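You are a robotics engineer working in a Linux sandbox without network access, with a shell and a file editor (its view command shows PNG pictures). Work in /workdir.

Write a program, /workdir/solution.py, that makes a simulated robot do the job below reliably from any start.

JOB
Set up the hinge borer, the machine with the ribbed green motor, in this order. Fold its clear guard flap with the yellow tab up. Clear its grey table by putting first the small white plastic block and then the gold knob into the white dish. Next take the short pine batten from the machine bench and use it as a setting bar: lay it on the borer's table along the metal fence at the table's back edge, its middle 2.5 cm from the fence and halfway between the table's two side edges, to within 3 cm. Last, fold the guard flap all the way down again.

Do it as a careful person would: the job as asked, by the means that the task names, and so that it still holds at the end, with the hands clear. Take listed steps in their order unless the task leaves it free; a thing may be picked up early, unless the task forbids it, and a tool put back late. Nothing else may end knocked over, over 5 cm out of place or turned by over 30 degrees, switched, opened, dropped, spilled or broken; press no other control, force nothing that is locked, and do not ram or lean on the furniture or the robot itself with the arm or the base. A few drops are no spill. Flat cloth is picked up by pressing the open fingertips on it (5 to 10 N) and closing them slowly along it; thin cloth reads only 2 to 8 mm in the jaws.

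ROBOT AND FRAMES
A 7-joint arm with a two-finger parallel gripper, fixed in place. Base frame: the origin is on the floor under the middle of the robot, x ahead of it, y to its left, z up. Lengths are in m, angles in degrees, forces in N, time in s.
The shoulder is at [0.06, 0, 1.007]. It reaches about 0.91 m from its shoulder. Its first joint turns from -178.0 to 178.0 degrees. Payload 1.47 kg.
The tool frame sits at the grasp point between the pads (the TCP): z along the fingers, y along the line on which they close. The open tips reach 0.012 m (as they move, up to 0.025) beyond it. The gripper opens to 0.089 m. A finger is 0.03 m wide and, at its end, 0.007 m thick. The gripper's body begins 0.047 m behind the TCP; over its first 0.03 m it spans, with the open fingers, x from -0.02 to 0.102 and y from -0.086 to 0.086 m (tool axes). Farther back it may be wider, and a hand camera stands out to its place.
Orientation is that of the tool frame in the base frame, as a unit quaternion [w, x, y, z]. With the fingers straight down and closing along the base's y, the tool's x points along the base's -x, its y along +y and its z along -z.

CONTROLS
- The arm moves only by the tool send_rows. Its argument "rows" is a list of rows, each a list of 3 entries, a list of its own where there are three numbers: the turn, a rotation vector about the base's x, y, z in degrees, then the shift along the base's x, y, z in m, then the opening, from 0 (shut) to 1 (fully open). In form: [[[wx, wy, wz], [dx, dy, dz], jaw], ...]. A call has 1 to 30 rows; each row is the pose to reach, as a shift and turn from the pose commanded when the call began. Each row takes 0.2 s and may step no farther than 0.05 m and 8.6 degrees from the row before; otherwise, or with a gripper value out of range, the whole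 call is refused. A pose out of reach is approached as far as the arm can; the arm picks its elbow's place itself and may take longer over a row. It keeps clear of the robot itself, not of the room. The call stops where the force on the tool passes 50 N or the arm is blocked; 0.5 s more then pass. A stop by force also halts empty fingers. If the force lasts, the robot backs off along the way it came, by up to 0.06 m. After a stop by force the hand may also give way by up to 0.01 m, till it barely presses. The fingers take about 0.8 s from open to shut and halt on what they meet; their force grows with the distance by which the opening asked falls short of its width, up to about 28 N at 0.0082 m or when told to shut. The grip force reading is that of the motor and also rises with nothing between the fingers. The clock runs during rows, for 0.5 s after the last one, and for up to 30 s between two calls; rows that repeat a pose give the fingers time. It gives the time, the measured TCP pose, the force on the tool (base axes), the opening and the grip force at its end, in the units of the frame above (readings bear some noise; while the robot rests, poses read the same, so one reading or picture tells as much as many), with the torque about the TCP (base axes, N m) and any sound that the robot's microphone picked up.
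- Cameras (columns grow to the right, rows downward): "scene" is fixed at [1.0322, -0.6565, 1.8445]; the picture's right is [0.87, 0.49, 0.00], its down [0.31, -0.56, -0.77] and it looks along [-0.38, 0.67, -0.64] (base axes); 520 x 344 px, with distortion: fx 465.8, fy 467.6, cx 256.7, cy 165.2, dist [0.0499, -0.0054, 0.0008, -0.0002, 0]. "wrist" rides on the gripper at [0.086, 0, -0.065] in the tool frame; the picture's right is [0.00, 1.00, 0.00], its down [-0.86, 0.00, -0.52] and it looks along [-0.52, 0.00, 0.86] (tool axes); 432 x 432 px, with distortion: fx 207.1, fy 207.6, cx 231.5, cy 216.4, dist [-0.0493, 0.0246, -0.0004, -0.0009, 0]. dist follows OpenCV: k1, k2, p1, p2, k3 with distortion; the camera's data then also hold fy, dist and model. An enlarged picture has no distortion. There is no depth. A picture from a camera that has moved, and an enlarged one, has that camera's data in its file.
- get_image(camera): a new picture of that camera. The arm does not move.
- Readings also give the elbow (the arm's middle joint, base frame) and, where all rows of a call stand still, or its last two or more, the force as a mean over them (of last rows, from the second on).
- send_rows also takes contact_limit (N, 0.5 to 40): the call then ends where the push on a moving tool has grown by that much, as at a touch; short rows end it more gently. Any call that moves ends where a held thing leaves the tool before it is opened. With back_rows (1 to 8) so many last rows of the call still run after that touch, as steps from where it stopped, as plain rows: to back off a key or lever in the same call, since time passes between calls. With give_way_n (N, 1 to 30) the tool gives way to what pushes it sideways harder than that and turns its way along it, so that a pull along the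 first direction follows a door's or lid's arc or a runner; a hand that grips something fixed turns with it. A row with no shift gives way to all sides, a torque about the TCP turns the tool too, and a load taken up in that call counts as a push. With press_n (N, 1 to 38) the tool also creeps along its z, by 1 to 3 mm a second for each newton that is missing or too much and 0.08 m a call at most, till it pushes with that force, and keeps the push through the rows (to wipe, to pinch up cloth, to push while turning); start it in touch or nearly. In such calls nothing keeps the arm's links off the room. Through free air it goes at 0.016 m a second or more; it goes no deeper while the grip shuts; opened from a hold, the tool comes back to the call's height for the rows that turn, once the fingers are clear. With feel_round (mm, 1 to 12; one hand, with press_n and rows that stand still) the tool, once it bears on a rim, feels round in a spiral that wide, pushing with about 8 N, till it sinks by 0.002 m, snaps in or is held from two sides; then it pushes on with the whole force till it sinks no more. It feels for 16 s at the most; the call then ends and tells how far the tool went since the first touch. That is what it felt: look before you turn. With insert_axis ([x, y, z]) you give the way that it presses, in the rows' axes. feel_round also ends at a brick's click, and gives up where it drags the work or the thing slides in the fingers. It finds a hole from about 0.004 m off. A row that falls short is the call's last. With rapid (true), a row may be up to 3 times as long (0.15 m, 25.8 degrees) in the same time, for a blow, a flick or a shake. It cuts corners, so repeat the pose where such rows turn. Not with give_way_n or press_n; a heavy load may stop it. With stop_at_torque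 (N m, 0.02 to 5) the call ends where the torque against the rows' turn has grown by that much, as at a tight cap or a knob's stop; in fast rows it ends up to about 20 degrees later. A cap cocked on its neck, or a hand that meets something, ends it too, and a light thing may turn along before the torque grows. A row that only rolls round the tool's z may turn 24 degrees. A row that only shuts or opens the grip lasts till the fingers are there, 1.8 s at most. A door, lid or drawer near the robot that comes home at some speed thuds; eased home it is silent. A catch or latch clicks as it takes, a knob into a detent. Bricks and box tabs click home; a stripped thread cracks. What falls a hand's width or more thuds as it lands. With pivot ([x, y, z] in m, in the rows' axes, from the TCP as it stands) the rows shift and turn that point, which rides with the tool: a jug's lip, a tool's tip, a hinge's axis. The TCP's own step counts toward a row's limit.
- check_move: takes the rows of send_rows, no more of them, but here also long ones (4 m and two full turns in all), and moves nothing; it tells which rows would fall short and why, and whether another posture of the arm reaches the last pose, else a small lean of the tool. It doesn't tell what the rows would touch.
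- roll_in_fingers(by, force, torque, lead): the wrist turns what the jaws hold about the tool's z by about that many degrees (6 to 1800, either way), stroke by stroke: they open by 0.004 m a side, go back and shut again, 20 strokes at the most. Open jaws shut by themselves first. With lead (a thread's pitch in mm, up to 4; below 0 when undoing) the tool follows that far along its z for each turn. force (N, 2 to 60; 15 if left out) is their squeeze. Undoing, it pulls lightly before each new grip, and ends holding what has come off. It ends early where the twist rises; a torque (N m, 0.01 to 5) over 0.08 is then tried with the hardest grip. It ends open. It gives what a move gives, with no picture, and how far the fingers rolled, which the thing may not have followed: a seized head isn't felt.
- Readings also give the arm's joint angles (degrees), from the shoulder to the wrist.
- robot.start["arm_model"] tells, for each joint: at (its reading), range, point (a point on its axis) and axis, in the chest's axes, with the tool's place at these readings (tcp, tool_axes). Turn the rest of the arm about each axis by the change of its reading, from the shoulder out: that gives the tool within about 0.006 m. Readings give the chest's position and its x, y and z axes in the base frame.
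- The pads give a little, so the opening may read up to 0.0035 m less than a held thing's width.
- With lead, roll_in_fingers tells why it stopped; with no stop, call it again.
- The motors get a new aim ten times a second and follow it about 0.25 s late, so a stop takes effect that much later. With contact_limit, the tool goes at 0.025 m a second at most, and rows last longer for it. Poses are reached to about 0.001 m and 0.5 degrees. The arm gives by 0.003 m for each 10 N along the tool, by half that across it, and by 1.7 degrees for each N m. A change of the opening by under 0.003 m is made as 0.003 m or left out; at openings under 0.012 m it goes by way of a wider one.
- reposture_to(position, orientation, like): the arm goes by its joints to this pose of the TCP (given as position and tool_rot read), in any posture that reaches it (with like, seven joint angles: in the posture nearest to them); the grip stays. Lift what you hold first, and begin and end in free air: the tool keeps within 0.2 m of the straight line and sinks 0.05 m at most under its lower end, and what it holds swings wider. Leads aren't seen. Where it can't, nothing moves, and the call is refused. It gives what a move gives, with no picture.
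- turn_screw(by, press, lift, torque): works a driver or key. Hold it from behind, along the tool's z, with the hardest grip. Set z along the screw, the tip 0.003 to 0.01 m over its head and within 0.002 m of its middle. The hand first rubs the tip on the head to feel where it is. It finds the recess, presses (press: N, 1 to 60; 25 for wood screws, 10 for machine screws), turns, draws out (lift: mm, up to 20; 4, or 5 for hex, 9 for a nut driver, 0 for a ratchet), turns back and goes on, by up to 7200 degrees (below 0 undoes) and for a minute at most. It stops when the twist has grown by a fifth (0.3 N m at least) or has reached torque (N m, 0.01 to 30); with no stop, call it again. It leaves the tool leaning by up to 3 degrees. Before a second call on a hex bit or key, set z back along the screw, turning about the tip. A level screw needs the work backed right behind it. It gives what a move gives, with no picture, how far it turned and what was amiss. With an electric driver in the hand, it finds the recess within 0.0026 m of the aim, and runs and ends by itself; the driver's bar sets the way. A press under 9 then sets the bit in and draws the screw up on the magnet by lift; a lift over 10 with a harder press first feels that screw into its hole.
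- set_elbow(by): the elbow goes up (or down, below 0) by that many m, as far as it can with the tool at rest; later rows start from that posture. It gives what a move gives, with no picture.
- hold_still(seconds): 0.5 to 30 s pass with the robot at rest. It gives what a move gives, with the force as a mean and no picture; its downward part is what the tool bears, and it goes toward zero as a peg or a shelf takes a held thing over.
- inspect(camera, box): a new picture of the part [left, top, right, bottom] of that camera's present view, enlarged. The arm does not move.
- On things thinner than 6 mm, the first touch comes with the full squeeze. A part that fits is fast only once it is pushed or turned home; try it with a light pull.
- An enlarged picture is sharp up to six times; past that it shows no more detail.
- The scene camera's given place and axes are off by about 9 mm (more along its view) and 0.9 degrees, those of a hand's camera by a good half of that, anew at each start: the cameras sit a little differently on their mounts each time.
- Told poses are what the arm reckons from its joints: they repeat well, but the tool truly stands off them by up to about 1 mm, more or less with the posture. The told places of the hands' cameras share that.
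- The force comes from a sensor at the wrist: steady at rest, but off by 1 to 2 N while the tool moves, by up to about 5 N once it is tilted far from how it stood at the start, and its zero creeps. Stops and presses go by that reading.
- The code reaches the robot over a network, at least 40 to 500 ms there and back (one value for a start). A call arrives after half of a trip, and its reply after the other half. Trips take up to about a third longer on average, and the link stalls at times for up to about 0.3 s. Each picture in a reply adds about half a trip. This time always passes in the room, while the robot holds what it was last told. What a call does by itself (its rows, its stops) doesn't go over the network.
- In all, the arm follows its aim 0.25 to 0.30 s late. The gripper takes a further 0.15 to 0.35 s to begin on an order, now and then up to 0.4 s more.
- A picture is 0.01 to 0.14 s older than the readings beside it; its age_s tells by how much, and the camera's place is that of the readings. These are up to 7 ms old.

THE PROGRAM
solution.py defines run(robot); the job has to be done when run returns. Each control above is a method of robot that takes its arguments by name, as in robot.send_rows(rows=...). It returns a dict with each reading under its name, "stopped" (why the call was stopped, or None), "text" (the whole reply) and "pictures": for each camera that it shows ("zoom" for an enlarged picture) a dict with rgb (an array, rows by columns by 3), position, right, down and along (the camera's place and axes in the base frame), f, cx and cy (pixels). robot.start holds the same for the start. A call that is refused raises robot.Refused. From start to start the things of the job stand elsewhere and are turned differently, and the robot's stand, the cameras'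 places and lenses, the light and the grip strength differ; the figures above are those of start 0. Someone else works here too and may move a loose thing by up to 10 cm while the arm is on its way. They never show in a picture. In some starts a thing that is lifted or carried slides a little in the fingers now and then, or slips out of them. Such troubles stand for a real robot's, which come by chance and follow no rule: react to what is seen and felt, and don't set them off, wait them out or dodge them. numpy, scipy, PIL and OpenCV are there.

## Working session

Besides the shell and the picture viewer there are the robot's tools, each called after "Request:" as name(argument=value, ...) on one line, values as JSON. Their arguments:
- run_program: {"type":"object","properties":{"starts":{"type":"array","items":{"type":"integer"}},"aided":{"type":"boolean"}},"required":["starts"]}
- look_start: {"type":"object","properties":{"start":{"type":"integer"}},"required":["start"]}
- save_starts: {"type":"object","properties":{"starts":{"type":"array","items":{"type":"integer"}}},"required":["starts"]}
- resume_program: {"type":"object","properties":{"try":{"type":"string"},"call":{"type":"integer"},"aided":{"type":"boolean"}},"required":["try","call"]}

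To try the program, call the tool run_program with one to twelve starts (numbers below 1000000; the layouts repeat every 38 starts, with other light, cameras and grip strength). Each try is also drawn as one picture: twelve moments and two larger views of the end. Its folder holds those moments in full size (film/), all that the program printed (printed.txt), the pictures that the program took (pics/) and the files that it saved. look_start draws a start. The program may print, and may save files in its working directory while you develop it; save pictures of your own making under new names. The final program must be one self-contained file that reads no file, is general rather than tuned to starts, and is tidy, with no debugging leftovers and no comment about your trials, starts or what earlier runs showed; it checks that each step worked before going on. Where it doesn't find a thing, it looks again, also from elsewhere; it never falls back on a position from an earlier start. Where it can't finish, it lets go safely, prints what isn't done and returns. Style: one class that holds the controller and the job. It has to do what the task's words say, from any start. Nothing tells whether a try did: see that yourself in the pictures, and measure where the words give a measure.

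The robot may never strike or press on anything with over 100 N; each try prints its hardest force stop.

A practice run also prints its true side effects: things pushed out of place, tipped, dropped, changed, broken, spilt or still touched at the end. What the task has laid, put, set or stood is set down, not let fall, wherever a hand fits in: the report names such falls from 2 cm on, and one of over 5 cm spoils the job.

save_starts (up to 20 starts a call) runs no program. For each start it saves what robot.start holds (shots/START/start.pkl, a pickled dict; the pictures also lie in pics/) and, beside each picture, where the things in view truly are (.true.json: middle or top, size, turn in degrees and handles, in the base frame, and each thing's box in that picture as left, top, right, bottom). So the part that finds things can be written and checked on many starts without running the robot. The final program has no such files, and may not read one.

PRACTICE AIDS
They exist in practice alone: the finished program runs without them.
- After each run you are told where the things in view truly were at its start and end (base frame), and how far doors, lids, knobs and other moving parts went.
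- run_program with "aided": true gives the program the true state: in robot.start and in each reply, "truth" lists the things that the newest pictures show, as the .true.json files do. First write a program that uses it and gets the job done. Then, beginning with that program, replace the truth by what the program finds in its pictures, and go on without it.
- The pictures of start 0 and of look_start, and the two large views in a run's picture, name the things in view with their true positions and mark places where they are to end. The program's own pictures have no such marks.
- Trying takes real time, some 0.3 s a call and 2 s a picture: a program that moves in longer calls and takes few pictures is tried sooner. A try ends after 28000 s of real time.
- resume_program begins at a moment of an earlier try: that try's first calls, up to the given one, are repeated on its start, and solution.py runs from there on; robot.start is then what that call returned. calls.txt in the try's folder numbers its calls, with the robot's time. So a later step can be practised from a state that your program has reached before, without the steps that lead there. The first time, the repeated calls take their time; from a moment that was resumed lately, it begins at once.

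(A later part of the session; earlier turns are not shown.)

```bash
cd /workdir; cat src/d_view.py
```

```text
    # ---------------------------------------------------------------- seeing

    def view_of(self, picture, on_hand=True):
        """Read a picture, and note where the hand and its load stand in it."""
        view = read_picture(picture)
        view.on_hand = on_hand
        shapes = hand_boxes(self.reading["opening"])
        if self.held:
            shapes.append((*self.held[1:], np.array(SIZES[self.held[0]]) / 2))
        (place, tool), (centres, turns, halves) = self.pose, stack(shapes)
        view.hand = (self.origin + (place + centres @ tool.T) @ self.axes.T, self.axes @ tool @ turns, halves + 0.002)
        return view

    def set_camera(self, view):
        """Put a view's camera into the borer's frame."""
        (place, axes), error = view.told, self.mount * view.on_hand
        view.eye = (place + axes @ error[3:] - self.origin) @ self.axes
        view.axes = self.axes.T @ axes @ Rotation.from_rotvec(error[:3]).as_matrix()

    def settle(self, view, slack=0.003, without=()):
        """Place a view, and work out which parts of it the hand and the fixtures cover."""
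        self.set_camera(view)
        centres, turns, halves = view.hand
        hand = depth_map(view, zip((centres - self.origin) @ self.axes, self.axes.T @ turns, halves)) < 5
        solids = self.obstacles((*SIZES, "bench", "columns", "drill quill", "feed lever", "wall", "side wall", *without))
        table = depth_map(view, [solids.pop("table")] if "table" in solids else []) + 0.02
        view.depths = np.minimum(cv2.erode(depth_map(view, solids.values()), np.ones((3, 3))), table) + slack
        view.depths[cv2.dilate(np.uint8(hand), np.ones((5, 5))) > 0] = 0.0
        return view

    def snap(self):
        return self.settle(self.view_of(self.robot.get_image(camera="wrist")["pictures"]["wrist"]))

    def locate_borer(self, views):
        """Find the borer roughly, by the colours of its table, its motor and the bench; give how well they fit."""
        self.origin, self.axes = np.zeros(3), np.eye(3)
        for view in views:
            self.settle(view, without=(*FIXTURES, *GUARD_PARTS))

        def score(trials):
            turned, total = turn("z", trials[:, 2:]), np.zeros(len(trials))
            for view, (kind, weight, points) in product(views, LANDMARKS):
                local = np.array(points) + np.c_[-trials[:, :2], np.zeros(len(trials))][:, None]
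                pixels, depths = project(view, local @ turned.transpose(0, 2, 1))
                total += weight * (colour_fit(colours_at(view, pixels), kind) * in_sight(view, pixels, depths)).sum(1)
            return total

        stands = np.array(list(product(np.arange(-0.95, -0.38, 0.025), np.arange(-0.7, 0.6, 0.025), range(-90, 91, 5))))
        scores = np.concatenate([score(part) for part in np.array_split(stands, 20)])
        (x, y, heading), best = max((climb(score, stand, (0.015, 0.015, 2.0), 3) for stand in stands[np.argsort(-scores)[:10]]),
                                    key=lambda result: result[1])
        self.axes = turn("z", heading)
        self.origin = -self.axes @ (x, y, 0.0)
        return best

    def find_edges(self, view, reach, by_colour):
        """Where the borer's edges show in a view: their points, pixels and normals, and how many were looked for.

        By colour, only the step from the grey table to the pine bench is looked for.
        """
        _, _, spots, pixels, _, normals = contour(view, TABLE_EDGES if by_colour else BORER_EDGES,
                                                  np.zeros((1, 3)), np.eye(3)[None], not by_colour)
        steps = np.arange(-reach - 1, reach + 1.01, 0.25)
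        lines = pixels[:, None] + steps[:, None] * normals[:, None]
        colours = np.mean([colours_at(view, lines + aside * normals[:, None, ::-1] * (1, -1)) for aside in (-2, 0, 2)], 0)
        jumps = colours[:, 8:] - colours[:, :-8]
        jumps = jumps[..., 1] * (colours[:, :-8, 1] < 0.25) if by_colour else np.linalg.norm(jumps, axis=2)
        peaks = np.argmax(np.minimum(jumps, 0.3 + jumps / 10) * (1 - 0.3 * (steps[4:-4] / reach) ** 2), 1)
        good = (jumps[np.arange(len(peaks)), peaks] > 0.07) & (peaks > 0) & (peaks < jumps.shape[1] - 1)
        return spots[good], (pixels + steps[peaks + 4, None] * normals)[good], normals[good], len(spots)

    def measure_borer(self, views):
        """Fit the borer's place and the camera's mounting to the edges; give the share of them that fit."""
        def apply(values):
            self.origin, self.axes, self.mount = np.append(values[:2], 0.0), turn("z", np.degrees(values[2])), values[3:]
            for view in views:
                self.set_camera(view)

        def misses(values):
            apply(values)
            return np.concatenate([((project(view, spots)[0] - pixels) * normals).sum(1)
                                   for view, (spots, pixels, normals, _) in zip(views, found)])

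        def costs(values, scale):
            miss = misses(values)
            return np.append(np.sign(miss) * np.sqrt(np.log1p((miss / scale) ** 2)), values[3:] / MOUNT_PLAY * max(1, scale))

        values = np.array([*self.origin[:2], np.radians(heading_of(self.axes)), *self.mount])
        for reach, by_colour in ((36, True), (22, True), (12, True), (7, True), (4, False), (3, False), (2, False)):
            found = [self.find_edges(self.settle(view, 0.04), reach, by_colour) for view in views]
            values = least_squares(costs, values, x_scale=0.001, args=(reach / 4,)).x
        return (np.abs(misses(values)) < 1).sum() / max(100, sum(edges[3] for edges in found))

    def heights_at(self, name, spots):
        """The height of what a thing would stand on at each spot; 0 off the bench."""
        heights = np.zeros(len(spots))
        for x0, x1, y0, y1, bottom, top in FIXTURES.values():
            inside = (spots[:, 0] > x0) & (spots[:, 0] < x1) & (spots[:, 1] > y0) & (spots[:, 1] < y1)
            heights[inside & (heights < top) & (0.5 < bottom < 0.95)] = top
        allowed = np.isin(heights, (BENCH_Z, TABLE_Z))
        if name in SMALL and "batten" in self.things:
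            centre, axes = self.things["batten"]
            on_top = (np.abs((spots[:, :2] - centre[:2]) @ axes[:2]) <= np.array(SIZES["batten"]) / 2).all(1)
            heights[on_top] = centre[2] + half_height("batten", axes)
        if name in SMALL and "dish" in self.things:
            radius = np.linalg.norm(spots[:, :2] - self.things["dish"][0][:2], axis=1)
            heights = np.where(radius < 0.055, np.interp(radius, (0.022, 0.055), (DISH_FLOOR, BENCH_Z + 0.024)), heights)
        return heights, allowed

    def resting(self, name, centre, axes):
        """The pose in which a thing comes to rest when it is let go."""
        axes = levelled(axes)
        return np.append(centre[:2], self.heights_at(name, centre[None])[0][0] + half_height(name, axes)), axes

    def refine(self, name, views, centre, axes, step, rounds=4, pull=0.0):
        """Slide and turn a thing's pose until its outline fits best; give the pose and the fit."""
        spin = np.degrees(step / max(SIZES[name]) * 2) * (name != "dish" and not (name == "knob" and abs(axes[2, 2]) > 0.9))

        def poses(trials):
            return centre + trials @ np.eye(trials.shape[1], 3) * (1, 1, 0), turn("z", trials[:, -1:] * bool(spin)) @ axes

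        def score(trials):
            return outline_fit(name, views, *poses(trials)) - pull * np.linalg.norm(trials[:, :2], axis=1)

        steps = np.array([step, step, spin] if spin else [step, step])
        best, fit = climb(score, 0 * steps, steps, rounds)
        return tuple(part[0] for part in poses(best[None])), fit

    def search(self, name, views, around, radius, rest):
        """The pose near a point in which the views show a thing best, and the fit."""
        (lying, headings), pitch = rest, 0.004 if name in SMALL else 0.006
        grid = np.arange(-radius, radius + 0.001, pitch)
        spots = np.stack(np.meshgrid(grid, grid), -1).reshape(-1, 2) + around[:2]
        floors, allowed = self.heights_at(name, spots)
        places = np.c_[spots, floors + half_height(name, lying)][allowed & (spots[:, 1] > -0.9)]
        likely = np.zeros(len(places), bool)
        for view in views:
            pixels, depths = project(view, places)
            likely |= in_sight(view, pixels, depths) & may_show(name, view, pixels, depths)
        places, turns = places[likely], turn("z", np.array(headings)[:, None]) @ lying
        spot, way = np.indices((len(places), len(turns))).reshape(2, -1)
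        for share in (0.45, -0.45, 0.2, -0.2) * (name == "batten"):
            clear = self.heights_at(name, (places[spot] + share * SIZES[name][0] * turns[way, :, 0])[:, :2])[0] < places[spot, 2]
            spot, way = spot[clear], way[clear]
        if not len(spot):
            return None, 0.0
        for stride, keep in ((3, 1500), (1, 150)):
            fits = np.concatenate([outline_fit(name, views, places[spot[part]], turns[way[part]], pitch / 2, stride)
                                   for part in np.array_split(np.arange(len(spot)), len(spot) // 10000 + 1)])
            order = np.argsort(-fits)[:keep]
            spot, way = spot[order], way[order]
        results = []
        while len(spot) and len(results) < 8:
            results.append(self.refine(name, views, places[spot[0]], turns[way[0]], pitch / 3))
            other = (np.linalg.norm(places[spot] - places[spot[0]], axis=1) > 0.009) | (turns[way, :, 0] @ turns[way[0], :, 0] < 0.8)
            spot, way = spot[other], way[other]
        return max(results, key=lambda result: result[1])

    def recognise(self, name, views, radius):
        """The pose in which the views show a thing, within a radius of where it was last seen; None if they do not."""
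        (least, sure), options = FITS[name], [(0.0, None)]
        if name in self.things and any(shown_share(name, view, *self.things[name]) >= 0.3 for view in views):
            pose, fit = self.refine(name, views, *self.things[name], 0.002, pull=5)
            if outline_fit(name, views, *stack([pose]), unseen=0.5)[0] > 1.4 * sure:
                return pose
            options += [(1.15 * fit, pose)] * int(fit > least)
        for k, rest in enumerate(RESTS[name]):
            pose, fit = self.search(name, views, self.last_seen[name], radius, rest)
            options += [(fit * (0.8 if k else 1.0), pose)] * int(fit > sure)
        return max(options, key=lambda option: option[0])[1]

    def guard_angle(self, expected):
        """The guard's angle as the hand camera sees it; of two that look alike, the one nearer the expected."""
        view = self.settle(self.snap(), 0.02, GUARD_PARTS)

        def score(trials):
            sums, counts = outline_support("guard", [view], HINGE + trials[:, 1:] @ view.axes[:, :2].T,
                                           turn("y", trials[:, :1]), 0.0015, 1)
            return (sums.sum(1) / (counts.sum(1) + 20) - 5 * np.linalg.norm(trials[:, 1:], axis=1)
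                    - 0.08 * np.clip(np.abs(trials[:, 0] - expected) / 10 - 1, 0, 1))

        trials = np.array(list(product(np.arange(0.0, GUARD_UP + 1, 2), (-0.0015, 0, 0.0015), (-0.0015, 0, 0.0015))))
        best, fit = climb(score, trials[np.argmax(score(trials))], (1.0, 0.0005, 0.0005), 3)
        return np.clip(best[0], 0.0, GUARD_UP) if fit > 0.2 else None

    # ---------------------------------------------------------------- going to look

    def view_pose(self, target, heading, slope, roll, distance):
        """The pose from which the hand camera looks at a target, `slope` degrees off straight down."""
        axes = aim(heading, slope + SIGHT * (-1 if roll else 1), roll)
        sight = axes @ turn("y", -SIGHT)[:, 2]
        return target - distance * sight - axes @ CAMERA_PLACE, axes

    def go_to_view(self, target, distance, slope, side, rolls=(0, 180), marks=None):
        """Bring the hand camera to where it has a clear sight of a target, and of the marks round it."""
        facing = heading_to(self.shoulder, target) / 2 + side
        width = self.reading["opening"] if self.held else FULL_OPEN
        if marks is None:
            marks = target + np.array([0.03 * turn("z", angle)[:, 0] for angle in range(0, 360, 60)])
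        solids = stack(self.obstacles((*SIZES, "bench")).values())

        def make(pose):
            if self.path_room([pose], width, load=self.held) < 0.025:
                return None
            if self.held and not self.may_carry(pose[0][None]):
                return None
            return 4.0 * is_hidden(pose[0] + pose[1] @ CAMERA_PLACE, marks, solids).mean(), [pose], None

        plan = self.choose((abs(swing) / 50 + abs(tilt) / 25 + (stretch - 1) * 2,
                            lambda pose=self.view_pose(target, facing + swing, slope + tilt, roll, distance * stretch): make(pose))
                           for swing, tilt, roll, stretch in product((0, -25, 25, -50, 50), (0, -15, 15, 30), rolls, (1, 1.25)))
        if not plan or not self.go_to_start(*plan[:2]):
            return False
        if not self.held:
            self.set_jaws(FULL_OPEN)
        return True

    def look_round(self, shift):
        """Pictures of the whole bench, one after another; `shift` varies the side that they are taken from."""
        for target, side, rolls in OUTLOOKS:
            if self.go_to_view(np.array(target), 0.36, 25, side + shift, rolls):
                yield self.snap()

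    def survey(self):
        """Find the borer, measure its place, and note the loose things that show."""
        scene, wrist = (self.view_of(self.reading["pictures"][camera], camera == "wrist") for camera in ("scene", "wrist"))
        swings = [35, -70]
        while self.locate_borer([scene, wrist]) < 80:
            if not swings:
                raise RuntimeError("the hinge borer is not found")
            self.glide([(self.pose[0], turn("z", swings.pop(0)) @ self.pose[1])])
            wrist = self.snap()
        rough, views, self.margin = (self.origin, self.axes, self.mount), [], 0.04
        for shift in (0, 25, -25):
            for view in self.look_round(shift):
                views.append(view)
                self.origin, self.axes, self.mount = rough
                if self.measure_borer([wrist, *views]) > 0.6:
                    self.margin = 0.01
                else:
                    (self.origin, self.axes, self.mount), self.margin = rough, 0.04
            if len(views) >= 3 and self.margin < 0.04:
                break
        else:
            raise RuntimeError("the hinge borer's table is not seen well enough")
        self.margin = 0.0
        views = [self.settle(view) for view in views]
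        for name, (middle, radius) in HAUNTS.items():
            self.last_seen[name] = np.array(middle)
            self.note(name, self.recognise(name, views, radius))

    def note(self, name, pose):
        """Record where a thing is; what lies in the dish goes along with it."""
        if pose is None:
            return
        shift = pose[0] - self.things.get(name, pose)[0]
        if np.linalg.norm(shift) > 0.01:
            self.misses[name] = 0
            for content in self.contents() if name == "dish" else ():
                self.note(content, moved(self.things[content], shift))
        self.things[name], self.last_seen[name] = pose, pose[0]

    def contents(self):
        return [name for name in SMALL if name in self.things and self.in_dish(name) and not (self.held and self.held[0] == name)]

    def confirm(self, name, view):
        """Correct a thing's pose a little from a view; False if it ought to show there but does not.

        A slanting view tells little along its line of sight, and a part of the batten little along its length.
        A thing that was found unmoved after one miss is trusted to be there at the next.
        """
        centre, axes = self.things[name]
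        share = shown_share(name, view, centre, axes)
        if share < (0.3 if name == "batten" else 0.5):
            return True
        pose = self.recognise(name, [view], 0.12)
        if pose is None or np.linalg.norm(pose[0] - centre) > 0.012:
            self.misses[name] += 1
            return self.misses[name] > 1
        blind = axes[:, 0] * (share < 0.9) if name == "batten" else unit(centre - view.eye) * (1, 1, 0)
        self.note(name, moved(pose, -blind * (blind @ (pose[0] - centre))))
        return True

    def find_nearby(self, name):
        """Look for a thing near where it was last seen: from here, then from above and from the sides."""
        views, before = [], None
        for slope, side in ((None, 0), (15, 0), (40, 0), (25, 50), (25, -50)):
            marks = corners((*self.things[name], np.array(SIZES[name]) / 2)) + 0.012 * UP if name in self.things else None
            if slope and not self.go_to_view(self.last_seen[name], 0.28, slope, side, marks=marks):
                continue
            view = self.snap()
            ray = self.last_seen[name] - view.eye
            steep = np.linalg.norm(ray) < min(0.4, -ray[2] / 0.6)
            if not slope and not (steep and in_sight(view, *project(view, self.last_seen[name]))):
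                continue
            views.append(view)
            pose = self.recognise(name, [view], 0.13)
            share = shown_share(name, view, *pose) if pose else 0.0
            if (share > 0.85 and steep) or (share > 0.6 and before and np.linalg.norm(pose[0] - before[0]) < 0.005):
                break
            if share > 0.6:
                self.last_seen[name], before = pose[0], pose
        else:
            pose = self.recognise(name, views, 0.13)
        self.note(name, pose)
        return pose is not None

    def find(self, name):
        """Find a thing, near where it was last seen or else anywhere on the bench."""
        for shift in (0, 25, None):
            if self.find_nearby(name):
                return
            if shift is not None:
                self.things.pop(name, None)
                self.note(name, self.recognise(name, list(self.look_round(shift)), 0.9))
        raise RuntimeError(f"the {name} is not found")
```

```bash
cd /workdir; cat src/e_job.py src/f_tail.py
```

```text
    # ---------------------------------------------------------------- the guard

    def guard_path(self, start, end, low_pitch, high_pitch):
        """The way in to the tab, along its arc, and out. The tab turns a little between the pads."""
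        arc = []
        for angle in np.linspace(start, end, int(abs(end - start) / 6) + 2):
            axes = aim(0, np.interp(angle, (0, GUARD_UP), (low_pitch, high_pitch)))
            grip = HINGE + turn("y", angle) @ (TAB_GRIP - HINGE)
            arc.append((grip - axes @ (-0.005, 0, tip_reach(0.05) - 0.006), axes))
        return [moved(arc[0], -0.035 * arc[0][1][:, 2]), *arc, moved(arc[-1], -0.035 * arc[-1][1][:, 2])]

    def fold_guard(self, goal):
        """Pinch the yellow tab by its ends and lead the guard to its stop."""
        for attempt in range(4):
            end = goal + 3 + 2 * attempt if goal else -7 - 2 * attempt
            self.set_jaws(0.072)
            plan = self.choose((abs(low - 82) / 40 + abs(high - 45) / 40,
                                lambda pitches=(low, high): (0.0, self.guard_path(self.guard, end, *pitches), None))
                               for low in (74, 78, 82, 88) for high in (40, 45, 52))
            if not plan or not self.go_to_start(*plan[:2]):
                continue
            arc = plan[0][1:-1]
            if self.glide(arc[:1], 0.005, contact_limit=6) and abs(self.set_jaws(0.038) - 0.05) < 0.006:
                if self.glide(arc[1:-3], 0.007):
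                    self.glide(arc[1:][-3:], 0.0012)
                nearest = np.argmin([np.linalg.norm(pose[0] - self.pose[0]) for pose in arc])
                self.guard = np.clip(np.linspace(self.guard, end, len(arc))[nearest], 0.0, GUARD_UP)
            self.set_jaws(0.072)
            self.glide([moved(self.pose, -0.035 * self.pose[1][:, 2])], 0.01)
            seen = self.guard_angle(self.guard)
            if seen is None and self.go_to_view(HINGE, 0.22, 45, 35, (0,), HINGE[None] - 0.02 * AHEAD):
                seen = self.guard_angle(self.guard)
            if seen is not None and abs(seen - goal) < 2.5 + 1.5 * attempt:
                self.guard = goal
                return
            self.guard = self.guard if seen is None else seen
        raise RuntimeError("the guard is not folded " + ("up" if goal else "down"))

    # ---------------------------------------------------------------- taking things

    def floor_under(self, name):
        return self.things[name][0][2] - half_height(name, self.things[name][1])

    def ways_out(self, pose, width, **options):
        """The roomiest way in two legs from a pose into free air: (room, far pose, near pose)."""
        back = -pose[1][:, 2]
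        level = unit(back * (1, 1, 0)) if back[2] < 0.95 else -AHEAD
        firsts = [0.035 * back, 0.035 * UP] + [0.04 * level + 0.003 * UP] * int(back[2] < 0.8)
        rooms = [self.path_room([pose, moved(pose, leg)], width, **options) for leg in firsts]
        near = moved(pose, firsts[int(np.argmax(np.minimum(rooms, 0.015)))])
        best = (-1.0, None)
        for leg in (0.04 * UP, 0.05 * back, -0.06 * AHEAD + 0.02 * UP, 0.06 * level + 0.02 * UP,
                    -0.07 * AHEAD, 0.06 * LEFT + 0.02 * UP, -0.06 * LEFT + 0.02 * UP, -0.12 * AHEAD + 0.02 * UP):
            far = moved(near, leg)
            room = min(self.path_room([near, far], width, **options), 0.015,
                       self.path_room([far], width) - 0.008)
            if room > best[0] + 0.001:
                best = (room, far)
        return min(max(rooms), best[0]), best[1], near

    def grip_pose(self, point, floor, width, heading, pitch, roll, setback=0.0):
        """The pose that has a point between the pads, with their lowest corner just over the floor.

        With a setback of 0 the point lies in the pads' middle, with 1 at their far edge.
        """
        axes, tilt = aim(heading, pitch, roll), np.radians(pitch)
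        rise = point[2] - floor - 0.0025
        behind = rise * np.tan(tilt)
        before = min(rise / max(np.tan(tilt), 1e-6), 0.03 / np.cos(tilt) - behind)
        corner = point - rise * UP - (before - behind + setback * (before + behind)) / 2 * turn("z", heading)[:, 0]
        return corner + 0.015 * aim(heading, pitch)[:, 0] - tip_reach(width) * axes[:, 2], axes

    def small_grips(self, name):
        """Grips on the block or the knob: (cost, pose, width held, width to come in with)."""
        (centre, axes), floor = self.things[name], self.floor_under(name)
        point = np.array([*centre[:2], floor + 0.008])
        if name == "knob":
            lines = [(heading, 0.026, 0.0) for heading in range(-180, 180, 15)]
        else:
            lines = [(heading_of(axes[:, k:]) + side + skew, width, 0.3 * (k != 1) + abs(skew) / 12)
                     for k, width in enumerate(SIZES[name]) if abs(axes[2, k]) < 0.5
                     for side, skew in product((90, -90), (0, -12, 12))]
        return [(cost + pitch / 70 + setback * 1.5 + (0.024 - play) * (100 if name == "knob" else 50),
                 self.grip_pose(point, floor, width, heading, pitch, roll, setback), width, width + play)
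                for (heading, width, cost), (pitch, roll), setback, play in product(
                    lines, [(0, 0), *product((12, 24, 35, 44), (0, 180)), (55, 0), (61, 0), (66, 0)],
                    (0.0, 0.3, 0.55), (0.024, 0.018, 0.014))]

    def open_grips(self, name, grips, need=0.004):
        """The grips that have room, each with the cost of being tight added."""
        places, axes = stack(grip[1] for grip in grips)
        widths = np.array([grip[2:4] for grip in grips])
        room = np.zeros(len(grips))
        for held, wide in np.unique(widths, axis=0):
            same = (widths == (held, wide)).all(1)
            room[same] = np.minimum(
                self.hand_room(places[same], axes[same], wide, close=(*TOPS, name)),
                self.hand_room(places[same], axes[same], held, close=TOPS, without=(name,)))
        return [(grip[0] + tightness(gap), *grip[1:]) for grip, gap in zip(grips, room) if gap > need]

    def ease_at(self, name, centre):
        """The cost of the easiest grip if the thing stood at another place; None if none has room there."""
        kept = self.things[name]
        self.things[name] = (centre, kept[1])
        grips = self.batten_grips() if name == "batten" else self.small_grips(name)
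        ease = min((grip[0] for grip in self.open_grips(name, grips[::2 if name == "batten" else 3])), default=None)
        self.things[name] = kept
        return ease

    def plan_small_pick(self, name, need):
        def make(pose, held, wide):
            room, far, near = self.ways_out(pose, wide, close=(*TOPS, name))
            return (tightness(room), [far, near, pose], (held, wide)) if room > need else None

        return self.choose((cost, lambda grip=grip: make(*grip))
                           for cost, *grip in self.open_grips(name, self.small_grips(name), need))

    def correction(self, name, planned):
        """Look at a thing again; give how far and how many degrees it is off where it was planned for."""
        if not self.confirm(name, self.snap()):
            return np.full(3, np.inf), 0.0
        centre, axes = self.things[name]
        if name == "knob":
            return centre - planned[0], 0.0
        swing = Rotation.from_matrix(axes @ planned[1].T).as_rotvec(degrees=True)
        return centre - planned[0], wrap(swing[2], 180) if np.linalg.norm(swing[:2]) < 1 else 90.0

    def come_near(self, name, planned, near, step=0.012):
        """Go on to a pose close to a thing, looking before and after; give its shift and twist if it is still about in place."""
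        shift, twist = self.correction(name, planned)
        if np.linalg.norm(shift) < 0.012 and abs(twist) < 12:
            self.glide([near], step)
            shift, twist = self.correction(name, planned)
            if np.linalg.norm(shift) < 0.008 and abs(twist) < 8:
                return shift, twist
        return None

    def take(self, name, path, posture, held, wide):
        """Come in by a path (far, near, grip, ...), looking on the way, and grip; tell if it holds."""
        planned, (far, near, grip) = self.things[name], path[:3]
        self.set_jaws(wide)
        if not self.go_to_start(path, posture):
            return False
        off = self.come_near(name, planned, near)
        if off:
            swing = turn("z", off[1])
            grip = (planned[0] + off[0] + swing @ (grip[0] - planned[0]), swing @ grip[1])
            if self.path_room([grip], wide, close=(*TOPS, name)) > 0.001:
                self.glide([moved(grip, near[0] - path[2][0]), grip], 0.005, contact_limit=5)
                if np.linalg.norm(self.pose[0] - grip[0]) < 0.004:
                    if held - 0.012 < self.set_jaws(0.0) < held + 0.013:
                        (centre, axes), (place, tool) = self.things[name], self.pose
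                        self.held = (name, (centre - place) @ tool * (1, 0, 1), tool.T @ axes)
                        return True
                    self.set_jaws(wide)
                self.glide([near], 0.008)
        self.glide([far], 0.012)
        return False

    def still_held(self):
        """Whether the jaws still have the load; if not, note where it was lost."""
        if self.reading["opening"] > 0.006:
            return True
        (name, centre, axes), (place, tool) = self.held, self.pose
        self.things.pop(name, None)
        self.last_seen[name], self.held = place + tool @ centre, None
        return False

    def carry(self, path, step=0.02):
        """Take the load along a path; tell whether it got there."""
        arrived = self.glide(path, step)
        return self.still_held() and arrived

    def set_down(self, depth, force):
        """Lower the load until it rests, and open the jaws a little."""
        self.glide([moved(self.pose, -depth * UP)], 0.0025, contact_limit=force)
        if self.still_held():
            (name, centre, axes), (place, tool) = self.held, self.pose
            self.note(name, self.resting(name, place + tool @ centre, tool @ axes))
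            self.held = None
            self.set_jaws(self.reading["opening"] + RELEASE)

    # ---------------------------------------------------------------- pushing things

    def pusher_pose(self, axes, point, floor, direction):
        """The pose in which the shut hand hangs just over the floor, its tips' leading low corner at a point."""
        lowest = min((corners(shape) @ axes.T)[:, 2].min() for shape in hand_boxes(0.0))
        tips = np.array(list(product((-0.015, 0.015), (-0.007, 0.007), (tip_reach(0.0),)))) @ axes.T
        tips = tips[np.argsort(tips[:, 2])[:2]]
        lead = tips[tips @ direction > (tips @ direction).max() - 0.002].mean(0)
        return (point - lead) * (1, 1, 0) + (floor + 0.0022 - lowest) * UP, axes

    def shove(self, name, strokes, force):
        """Push a thing with the shut fingers along the cheapest of the strokes (cost, poses, its new place)."""
        def make(poses, goal):
            leave = moved(poses[-1], -0.012 * unit((poses[-1][0] - poses[-2][0]) * (1, 1, 0)))
            room = self.path_room(poses, 0.0, close=TOPS, without=(name,))
            if room < LEAST_GAP:
                return None
            way_in = self.ways_out(poses[0], 0.0, close=(*TOPS, name))
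            way_out = self.ways_out(leave, 0.0, close=TOPS, without=(name,))
            room = min(room, way_in[0], way_out[0])
            return (tightness(room), [*way_in[1:], *poses, leave, *way_out[:0:-1]], goal) if room > LEAST_GAP else None

        planned = self.things[name]
        self.set_jaws(0.0)
        plan = self.choose((cost, lambda stroke=stroke: make(*stroke)) for cost, *stroke in strokes)
        if not plan or not self.go_to_start(*plan[:2]):
            return False
        far, near, start, *stroke, leave, out, free = plan[0]
        if not self.come_near(name, planned, near):
            self.glide([far], 0.012)
            return True
        if self.glide([start], 0.005, contact_limit=5):
            done = self.glide(stroke, 0.005, contact_limit=force)
            self.note(name, (plan[2], planned[1]))
            if done:
                self.glide([leave, out, free], 0.012)
                return True
            self.glide([moved(self.pose, leave[0] - stroke[-1][0]), start], 0.012)
        self.glide([near, far], 0.012)
        return True

    def sweep_out(self, name):
        """Push a small thing that no grip reaches to where one does."""
        (centre, axes), floor = self.things[name], self.floor_under(name)
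        strokes = []
        for side, slant, distance in product((1, -1), (0, 12), (0.05, 0.08, 0.11)):
            direction = turn("z", side * (90 + slant))[:, 0]
            goal = centre + distance * direction
            if not self.can_slide(name, [(place + 0.002 * UP, axes) for place in (centre + 0.01 * direction, goal + 0.01 * direction)]):
                continue
            ease = self.ease_at(name, goal)
            if ease is None:
                continue
            rear = centre - direction * (0.013 if name == "knob" else np.abs(direction @ axes) @ SIZES[name] / 2)
            for (pitch, roll, cost), beyond in product(((56, 90, 0.0), (56, -90, 0.0), (65, 40 * side, 1.0)), (0.004, 0.001)):
                pose = self.pusher_pose(aim(side * slant, pitch, roll), rear + beyond * AHEAD, floor, direction)
                strokes.append((ease + cost + distance * 5 - beyond * 100,
                                [moved(pose, -0.009 * direction), moved(pose, distance * direction)], goal))
        return self.shove(name, strokes, 8)

    def drag(self, name):
        """Slide a thing to where the fingers fit round it, with the fingertips pressed on its top."""
        centre, axes = self.things[name]
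        shifts = [np.array([x, y, 0.0]) for x, y in product((0.0, -0.04, -0.08, -0.12, 0.04), np.arange(-0.08, 0.081, 0.01))]
        moves = []
        for shift in sorted(shifts, key=np.linalg.norm):
            effort = np.linalg.norm(shift) * 6
            if len(moves) >= 5 and effort + 0.3 > moves[0][0]:
                break
            slide = [(centre + 0.002 * UP + share * shift, axes) for share in (0.2, 1.1)]
            ease = self.ease_at(name, centre + shift) if effort > 0.1 and self.can_slide(name, slide) else None
            if ease is not None:
                moves = sorted([*moves, (ease + effort, shift)], key=lambda move: move[0])[:5]

        def make(shift, tool, spot):
            tips = np.vstack([corners(shape) for shape in hand_boxes(0.0)[len(HAND_PARTS):]]) @ tool.T
            lowest = tips[tips[:, 2] < tips[:, 2].min() + 0.001].mean(0)
            press = (centre + spot + half_height(name, axes) * UP - lowest, tool)
            path = [moved(press, 0.05 * UP), press, moved(press, shift), moved(press, shift + 0.05 * UP)]
            room = self.path_room(path, 0.0, close=TOPS, without=(name,))
            return (tightness(room), path, None) if room > LEAST_GAP else None

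        if name == "batten":
            across = np.cross(UP, axes[:, 0]) * np.sign(axes[0, 0])
            tools = [(pitch / 50 + abs(along) * 30 + abs(aside) * 40, aim(heading_of(axes) + side, pitch, roll),
                      along * axes[:, 0] + aside * across)
                     for side, pitch, roll, along, aside in product(
                         (0, 180), (0, 15, 28, 40), (90, -90), (0.0, -0.02, 0.02), (0.0, -0.006, -0.011, 0.006))]
        else:
            tools = [(pitch / 40 + abs(heading) / 200 - back * 60, aim(heading, pitch, roll), back * AHEAD)
                     for heading, pitch, roll, back in product(
                         range(-90, 91, 30), (0, 15, 28, 40, 52), (0, 90, -90, 180), (0.0, -0.004))]
        self.set_jaws(0.0)
        plan = self.choose((cost + more, lambda way=(shift, tool, spot): make(*way))
                           for cost, shift in moves for more, tool, spot in tools)
        if not plan or not self.go_to_start(*plan[:2]):
            return False
        _, press, end, _ = plan[0]
        off = self.come_near(name, (centre, axes), moved(press, 0.012 * UP))
        if off and not self.glide([moved(press, off[0] + 0.006 * UP), moved(press, off[0] - 0.006 * UP)], 0.002, contact_limit=3):
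            down = moved(self.pose, -0.003 * UP)
            self.glide([down, down, moved(down, end[0] - press[0])], 0.004)
            self.note(name, moved((centre, axes), end[0] - press[0]))
        self.glide([moved(self.pose, 0.05 * UP)], 0.012)
        return True

    def can_slide(self, name, slide):
        """Whether a thing can slide between two poses without meeting another or leaving its top."""
        places, axes = sample_path(slide)
        world = stack(self.obstacles((name, "bench")).values())
        half = np.array(SIZES[name]) * ((0.35, 0.35, 0.5) if name == "knob" else 0.5)
        one, other = np.indices((len(places), len(world[0]))).reshape(2, -1)
        gaps = box_gaps((places[one], axes[one], np.tile(half, (len(one), 1))), tuple(item[other] for item in world))
        return gaps.min() > 0.001 and top_at(places[-1], 0.02) == top_at(places[0], 0.0)

    # ---------------------------------------------------------------- the block and the knob

    def in_dish(self, name):
        return (np.linalg.norm((self.things[name][0] - self.things["dish"][0])[:2]) < 0.042
                and self.things[name][0][2] < BENCH_Z + 0.04)

    def dish_turns(self):
        """Orientations in which the hand might come to the dish, the most natural first."""
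        place, tool = self.pose
        before, after = heading_to(self.shoulder, place), heading_to(self.shoulder, self.things["dish"][0])
        pitch = np.degrees(np.arccos(np.clip(-tool[2, 2], -1, 1)))
        level = unit(np.cross(-UP, tool[:, 2]))
        turns = []
        for swing, upright, lean in product(range(-180, 180, 20), {0, 15 * (pitch // 30), 15 * (pitch // 15)}, (0, 15, 30)):
            final = (turn("z", after) @ turn("y", -lean) @ turn("z", swing - before)
                     @ Rotation.from_rotvec(-upright * level, degrees=True).as_matrix() @ tool)
            turns.append((abs(swing) / 100 + (upright + lean > 0) * 0.7 + (upright + lean) / 40, final))
        return sorted(turns, key=lambda option: option[0])

    def dish_path(self, final):
        """The way down to where the load hangs just over a free part of the dish's floor: (cost, path, None)."""
        (name, centre, axes), width = self.held, self.reading["opening"]
        shapes = [(centre, axes, np.array(SIZES[name]) / 2), *hand_boxes(width)[len(HAND_PARTS):]]
        lowest = min((corners(shape) @ final[2]).min() for shape in shapes)
        rest = (self.things["dish"][0] - final @ centre) * (1, 1, 0) + (DISH_FLOOR - lowest) * UP
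        if name == "block":
            spots = [side * 0.012 * unit(np.cross((final @ axes)[:, 1], UP)) for side in (1, -1)]
        else:
            spots = [radius * turn("z", angle)[:, 0] for radius in (0.017, 0.021) for angle in range(0, 360, 20)]
        offsets = np.array([spot + height * UP for spot, height in product(spots, (0.006, 0.010, 0.014, 0.018))])
        near = {"load": self.held, "close": (*TOPS, "dish")}
        room = self.hand_room(rest + offsets, np.tile(final, (len(offsets), 1, 1)), width + RELEASE, **near)
        costs = offsets[:, 2] * 150 + [tightness(2 * gap) if gap > LEAST_GAP else np.inf for gap in room]
        pose = (rest + offsets[np.argmin(costs)], final)
        path = [moved(pose, 0.045 * UP), pose]
        return (costs.min(), path, None) if costs.min() < np.inf and self.path_room(path, width, **near) > LEAST_GAP else None

    def carry_to_dish(self):
        """Bring the load over the dish, low and straight if the arm allows; give the pose to let it down to."""
        width, here, turns = self.reading["opening"], self.pose, self.dish_turns()
        need = min(0.012, self.path_room([here], width, load=self.held) - 0.001)
        best = (np.inf,)
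        for cost, final in turns:
            made = cost + 1.0 < best[0] and self.dish_path(final)
            if made and cost + made[0] < best[0]:
                over, pose = made[1]
                height = max(here[0][2], pose[0][2] + TABLE_Z - DISH_FLOOR + 0.025)
                high = (np.array([*pose[0][:2], height]), final)
                lane = (np.array([min(here[0][0], -0.11), here[0][1], height]), here[1])
                routes = [[high, over], [lane, high, over], [lane, (high[0] * (0, 1, 1) - 0.15 * AHEAD, final), over]]
                for route in [[over]] * int(np.linalg.norm(here[0] - over[0]) < 0.12) + routes:
                    if self.path_room([here, *route], width, load=self.held) > need and self.can_glide([*route, pose]):
                        best = (cost + made[0], route, pose)
                        break
        if best[0] < np.inf:
            return best[2] if self.carry(best[1]) else None
        plan = self.choose((cost, lambda final=final: self.dish_path(final)) for cost, final in turns)
        return plan[0][1] if plan and self.travel(plan[1]) and self.still_held() else None

    def put_down_in_dish(self):
        """Carry the load to the dish, make sure that the dish and its contents are still there, and set it down."""
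        for _ in range(6):
            planned = self.things["dish"]
            pose = self.carry_to_dish()
            if not self.held:
                return
            view = self.snap()
            missed = [name for name in ("dish", *self.contents()) if not pose or not self.confirm(name, view)]
            for name in missed:
                self.find(name)
            shift = self.things["dish"][0] - planned[0]
            if not missed and self.carry([moved(pose, shift + 0.014 * UP)], 0.01):
                self.set_down(0.035, 3)
                self.glide([moved(self.pose, 0.02 * UP), moved(self.pose, 0.07 * UP)], 0.012)
            if not self.held:
                return
        raise RuntimeError("the dish cannot be reached")

    def put_in_dish(self, name):
        for _ in range(12):
            if self.in_dish(name):
                break
            plan = self.plan_small_pick(name, 0.004)
            if not plan and not self.sweep_out(name) and not self.drag(name):
                plan = self.plan_small_pick(name, 0.001)
            if plan and self.take(name, plan[0], plan[1], *plan[2]):
                far, near, grip = plan[0]
                if self.carry([moved(self.pose, 0.003 * UP), near, far], 0.008) or self.held:
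                    self.put_down_in_dish()
            self.find(name)
        if not self.in_dish(name):
            raise RuntimeError(f"the {name} is not in the dish")

    # ---------------------------------------------------------------- the batten

    def batten_grips(self):
        """Grips across the batten: (cost, pose, width held, width to come in with).

        A hand that leans to the side rolls the batten a little as it shuts.
        """
        (centre, axes), floor = self.things["batten"], self.floor_under("batten")
        grips = []
        for side, (pitch, roll), wide, depth, lean in product(
                (0, 180), [(0, 0), *product((15, 28), (0, 180)), (40, 0), (52, 0)], (0.062, 0.048), (0.023, 0.017), (0, -10, 10, -20, 20)):
            place, tool = self.grip_pose(centre + 0.003 * UP, floor + 0.0255 - depth, 0.034, heading_of(axes) + side, pitch, roll)
            tilt = Rotation.from_rotvec(lean * axes[:, 0], degrees=True).as_matrix()
            grips += [(abs(offset) * 22 + pitch / 60 + (0.062 - wide) * 40 + (depth < 0.02) * 0.4 + abs(lean) / 12,
                       (centre + tilt @ (place - centre) + offset * axes[:, 0], tilt @ tool), 0.034, wide)
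                      for offset in np.linspace(-0.1, 0.1, 11)]
        return grips

    def batten_route(self, grip):
        """Ways for the gripped batten to the front of the borer's table, as paths of the tool."""
        centre, axes = self.things["batten"]
        high = TABLE_Z + 0.018 + half_height("batten", axes)

        def tool(x, y, z, swing=0.0):
            return np.array([x, y, z]) + turn("z", swing) @ (grip[0] - centre), turn("z", swing) @ grip[1]

        first = wrap(90 - heading_of(axes), 180)
        swings = (first, first - 180 * np.sign(first)) if abs(first) > 45 else (first,)
        for x, (back, lane), swing in product((-0.115, -0.14), ((0, None), (0, -0.37), (0.05, -0.37), (0.12, -0.37)), swings):
            x0, y0 = max(centre[0] - back, min(centre[0], x)), centre[1] if lane is None else lane
            yield [tool(*centre[:2], centre[2] + 0.005), tool(x0, y0, centre[2] + 0.008), tool(x0, y0, high),
                   tool(min(x0, x), y0, high), tool(x, 0.0, high, swing), tool(x, 0.0, high - 0.012, swing)]

    def plan_batten_pick(self):
        centre, axes = self.things["batten"]

        def make(pose, held, wide):
            room, far, near = self.ways_out(pose, wide, close=(*TOPS, "batten"))
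            load = ("batten", (centre - pose[0]) @ pose[1], pose[1].T @ axes)
            best = None
            for route in self.batten_route(pose) if room > LEAST_GAP else ():
                gap = min(room, self.path_room(route, held, load=load, close=TOPS))
                if gap > LEAST_GAP and (not best or tightness(gap) < best[0] - 0.2):
                    path = [far, near, pose, *route, moved(route[-1], 0.06 * UP)]
                    if self.plan_posture(path):
                        best = (tightness(gap), path, (held, wide))
                        if best[0] < 0.2:
                            break
            return best

        return self.choose((cost, lambda grip=grip: make(*grip))
                           for cost, *grip in self.open_grips("batten", self.batten_grips(), 0.003))

    def move_batten_to_table(self, plan):
        if not self.take("batten", plan[0], plan[1], *plan[2]):
            return
        planned, *route, _ = plan[0][2:]
        place, tool = self.pose
        route = [moved(pose, (place - planned[0]) * (1, 1, 0)) for pose in route[:3]] + route[3:]
        if self.carry(route[:3], 0.01) and self.carry(route[3:], 0.02) or self.held:
            self.set_down(0.12, 7)
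        _, far, near = self.ways_out(self.pose, self.reading["opening"], close=TOPS, without=("batten",))
        self.glide([near, far], 0.012)

    def push_batten(self):
        """Slide the batten, which lies along the fence's direction, back to its place."""
        centre, _ = self.things["batten"]
        stations = np.linspace(centre[0] - 0.018, BATTEN_GOAL[0], 6)
        strokes = []
        for first, last, roll in product((52, 42, 30, 18, 8), (54, 50), (90, -90)):
            pitches = np.interp(stations, (-0.13, 0.02), (first, last))
            faces = stations - SIZES["batten"][1] / 2 - 0.014 * np.cos(np.radians(pitches))
            strokes.append(((52 - first) / 30 + (54 - last) / 20,
                            [self.pusher_pose(aim(0, pitch, roll), np.array([x, centre[1], 0.0]), TABLE_Z, AHEAD)
                             for x, pitch in zip(faces, pitches)], np.array([BATTEN_GOAL[0], *centre[1:]])))
        return self.shove("batten", strokes, 9)

    def lay_batten(self):
        for tries_left in range(12, -1, -1):
            centre, axes = self.things["batten"]
            skew, off = abs(wrap(heading_of(axes) - 90, 180)), centre[:2] - BATTEN_GOAL
            on_table = centre[2] > TABLE_Z
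            if on_table and skew < 4 and abs(off[0]) < 0.01 and abs(off[1]) < 0.02:
                return
            if not tries_left:
                raise RuntimeError("the batten does not lie along the fence")
            if on_table and abs(off[1]) < (0.012 if centre[0] < -0.06 else 0.02) and skew < (6 if centre[0] < -0.06 else 25):
                self.push_batten()
            else:
                plan = self.plan_batten_pick()
                if plan:
                    self.move_batten_to_table(plan)
                else:
                    self.drag("batten")
            self.find("batten")

    # ---------------------------------------------------------------- the job

    def raise_guard(self):
        """Fold the guard up, and find what it hid."""
        self.survey()
        self.fold_guard(GUARD_UP)
        for name in HAUNTS:
            if name not in self.things:
                self.find(name)

    def check_dish(self):
        """See that both things still lie in the dish, and put back one that does not."""
        self.find("dish")
        for name in SMALL:
            self.find(name)
            self.put_in_dish(name)

    def withdraw(self):
        """Set down what the hand still holds, and take the hand clear of everything."""
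        if self.held:
            self.set_down(0.35, 5)
        _, far, near = self.ways_out(self.pose, self.reading["opening"], close=(*TOPS, *SIZES))
        self.glide([near, far], 0.012)
        self.go_to_view(np.array([-0.05, 0.0, TABLE_Z]), 0.36, 35, 0)

    def run(self):
        steps = [("fold the guard up", self.raise_guard),
                 ("put the block into the dish", lambda: self.put_in_dish("block")),
                 ("put the knob into the dish", lambda: self.put_in_dish("knob")),
                 ("lay the batten along the fence", self.lay_batten),
                 ("check the dish", self.check_dish),
                 ("fold the guard down", lambda: self.fold_guard(0.0))]
        try:
            while steps:
                steps[0][1]()
                steps.pop(0)
        except (RuntimeError, self.robot.Refused) as trouble:
            print(f"Stopped, because {trouble}. Not done: {', '.join(task for task, _ in steps)}.")
        if self.things:
            self.withdraw()


def run(robot):
    BorerSetup(robot).run()
```

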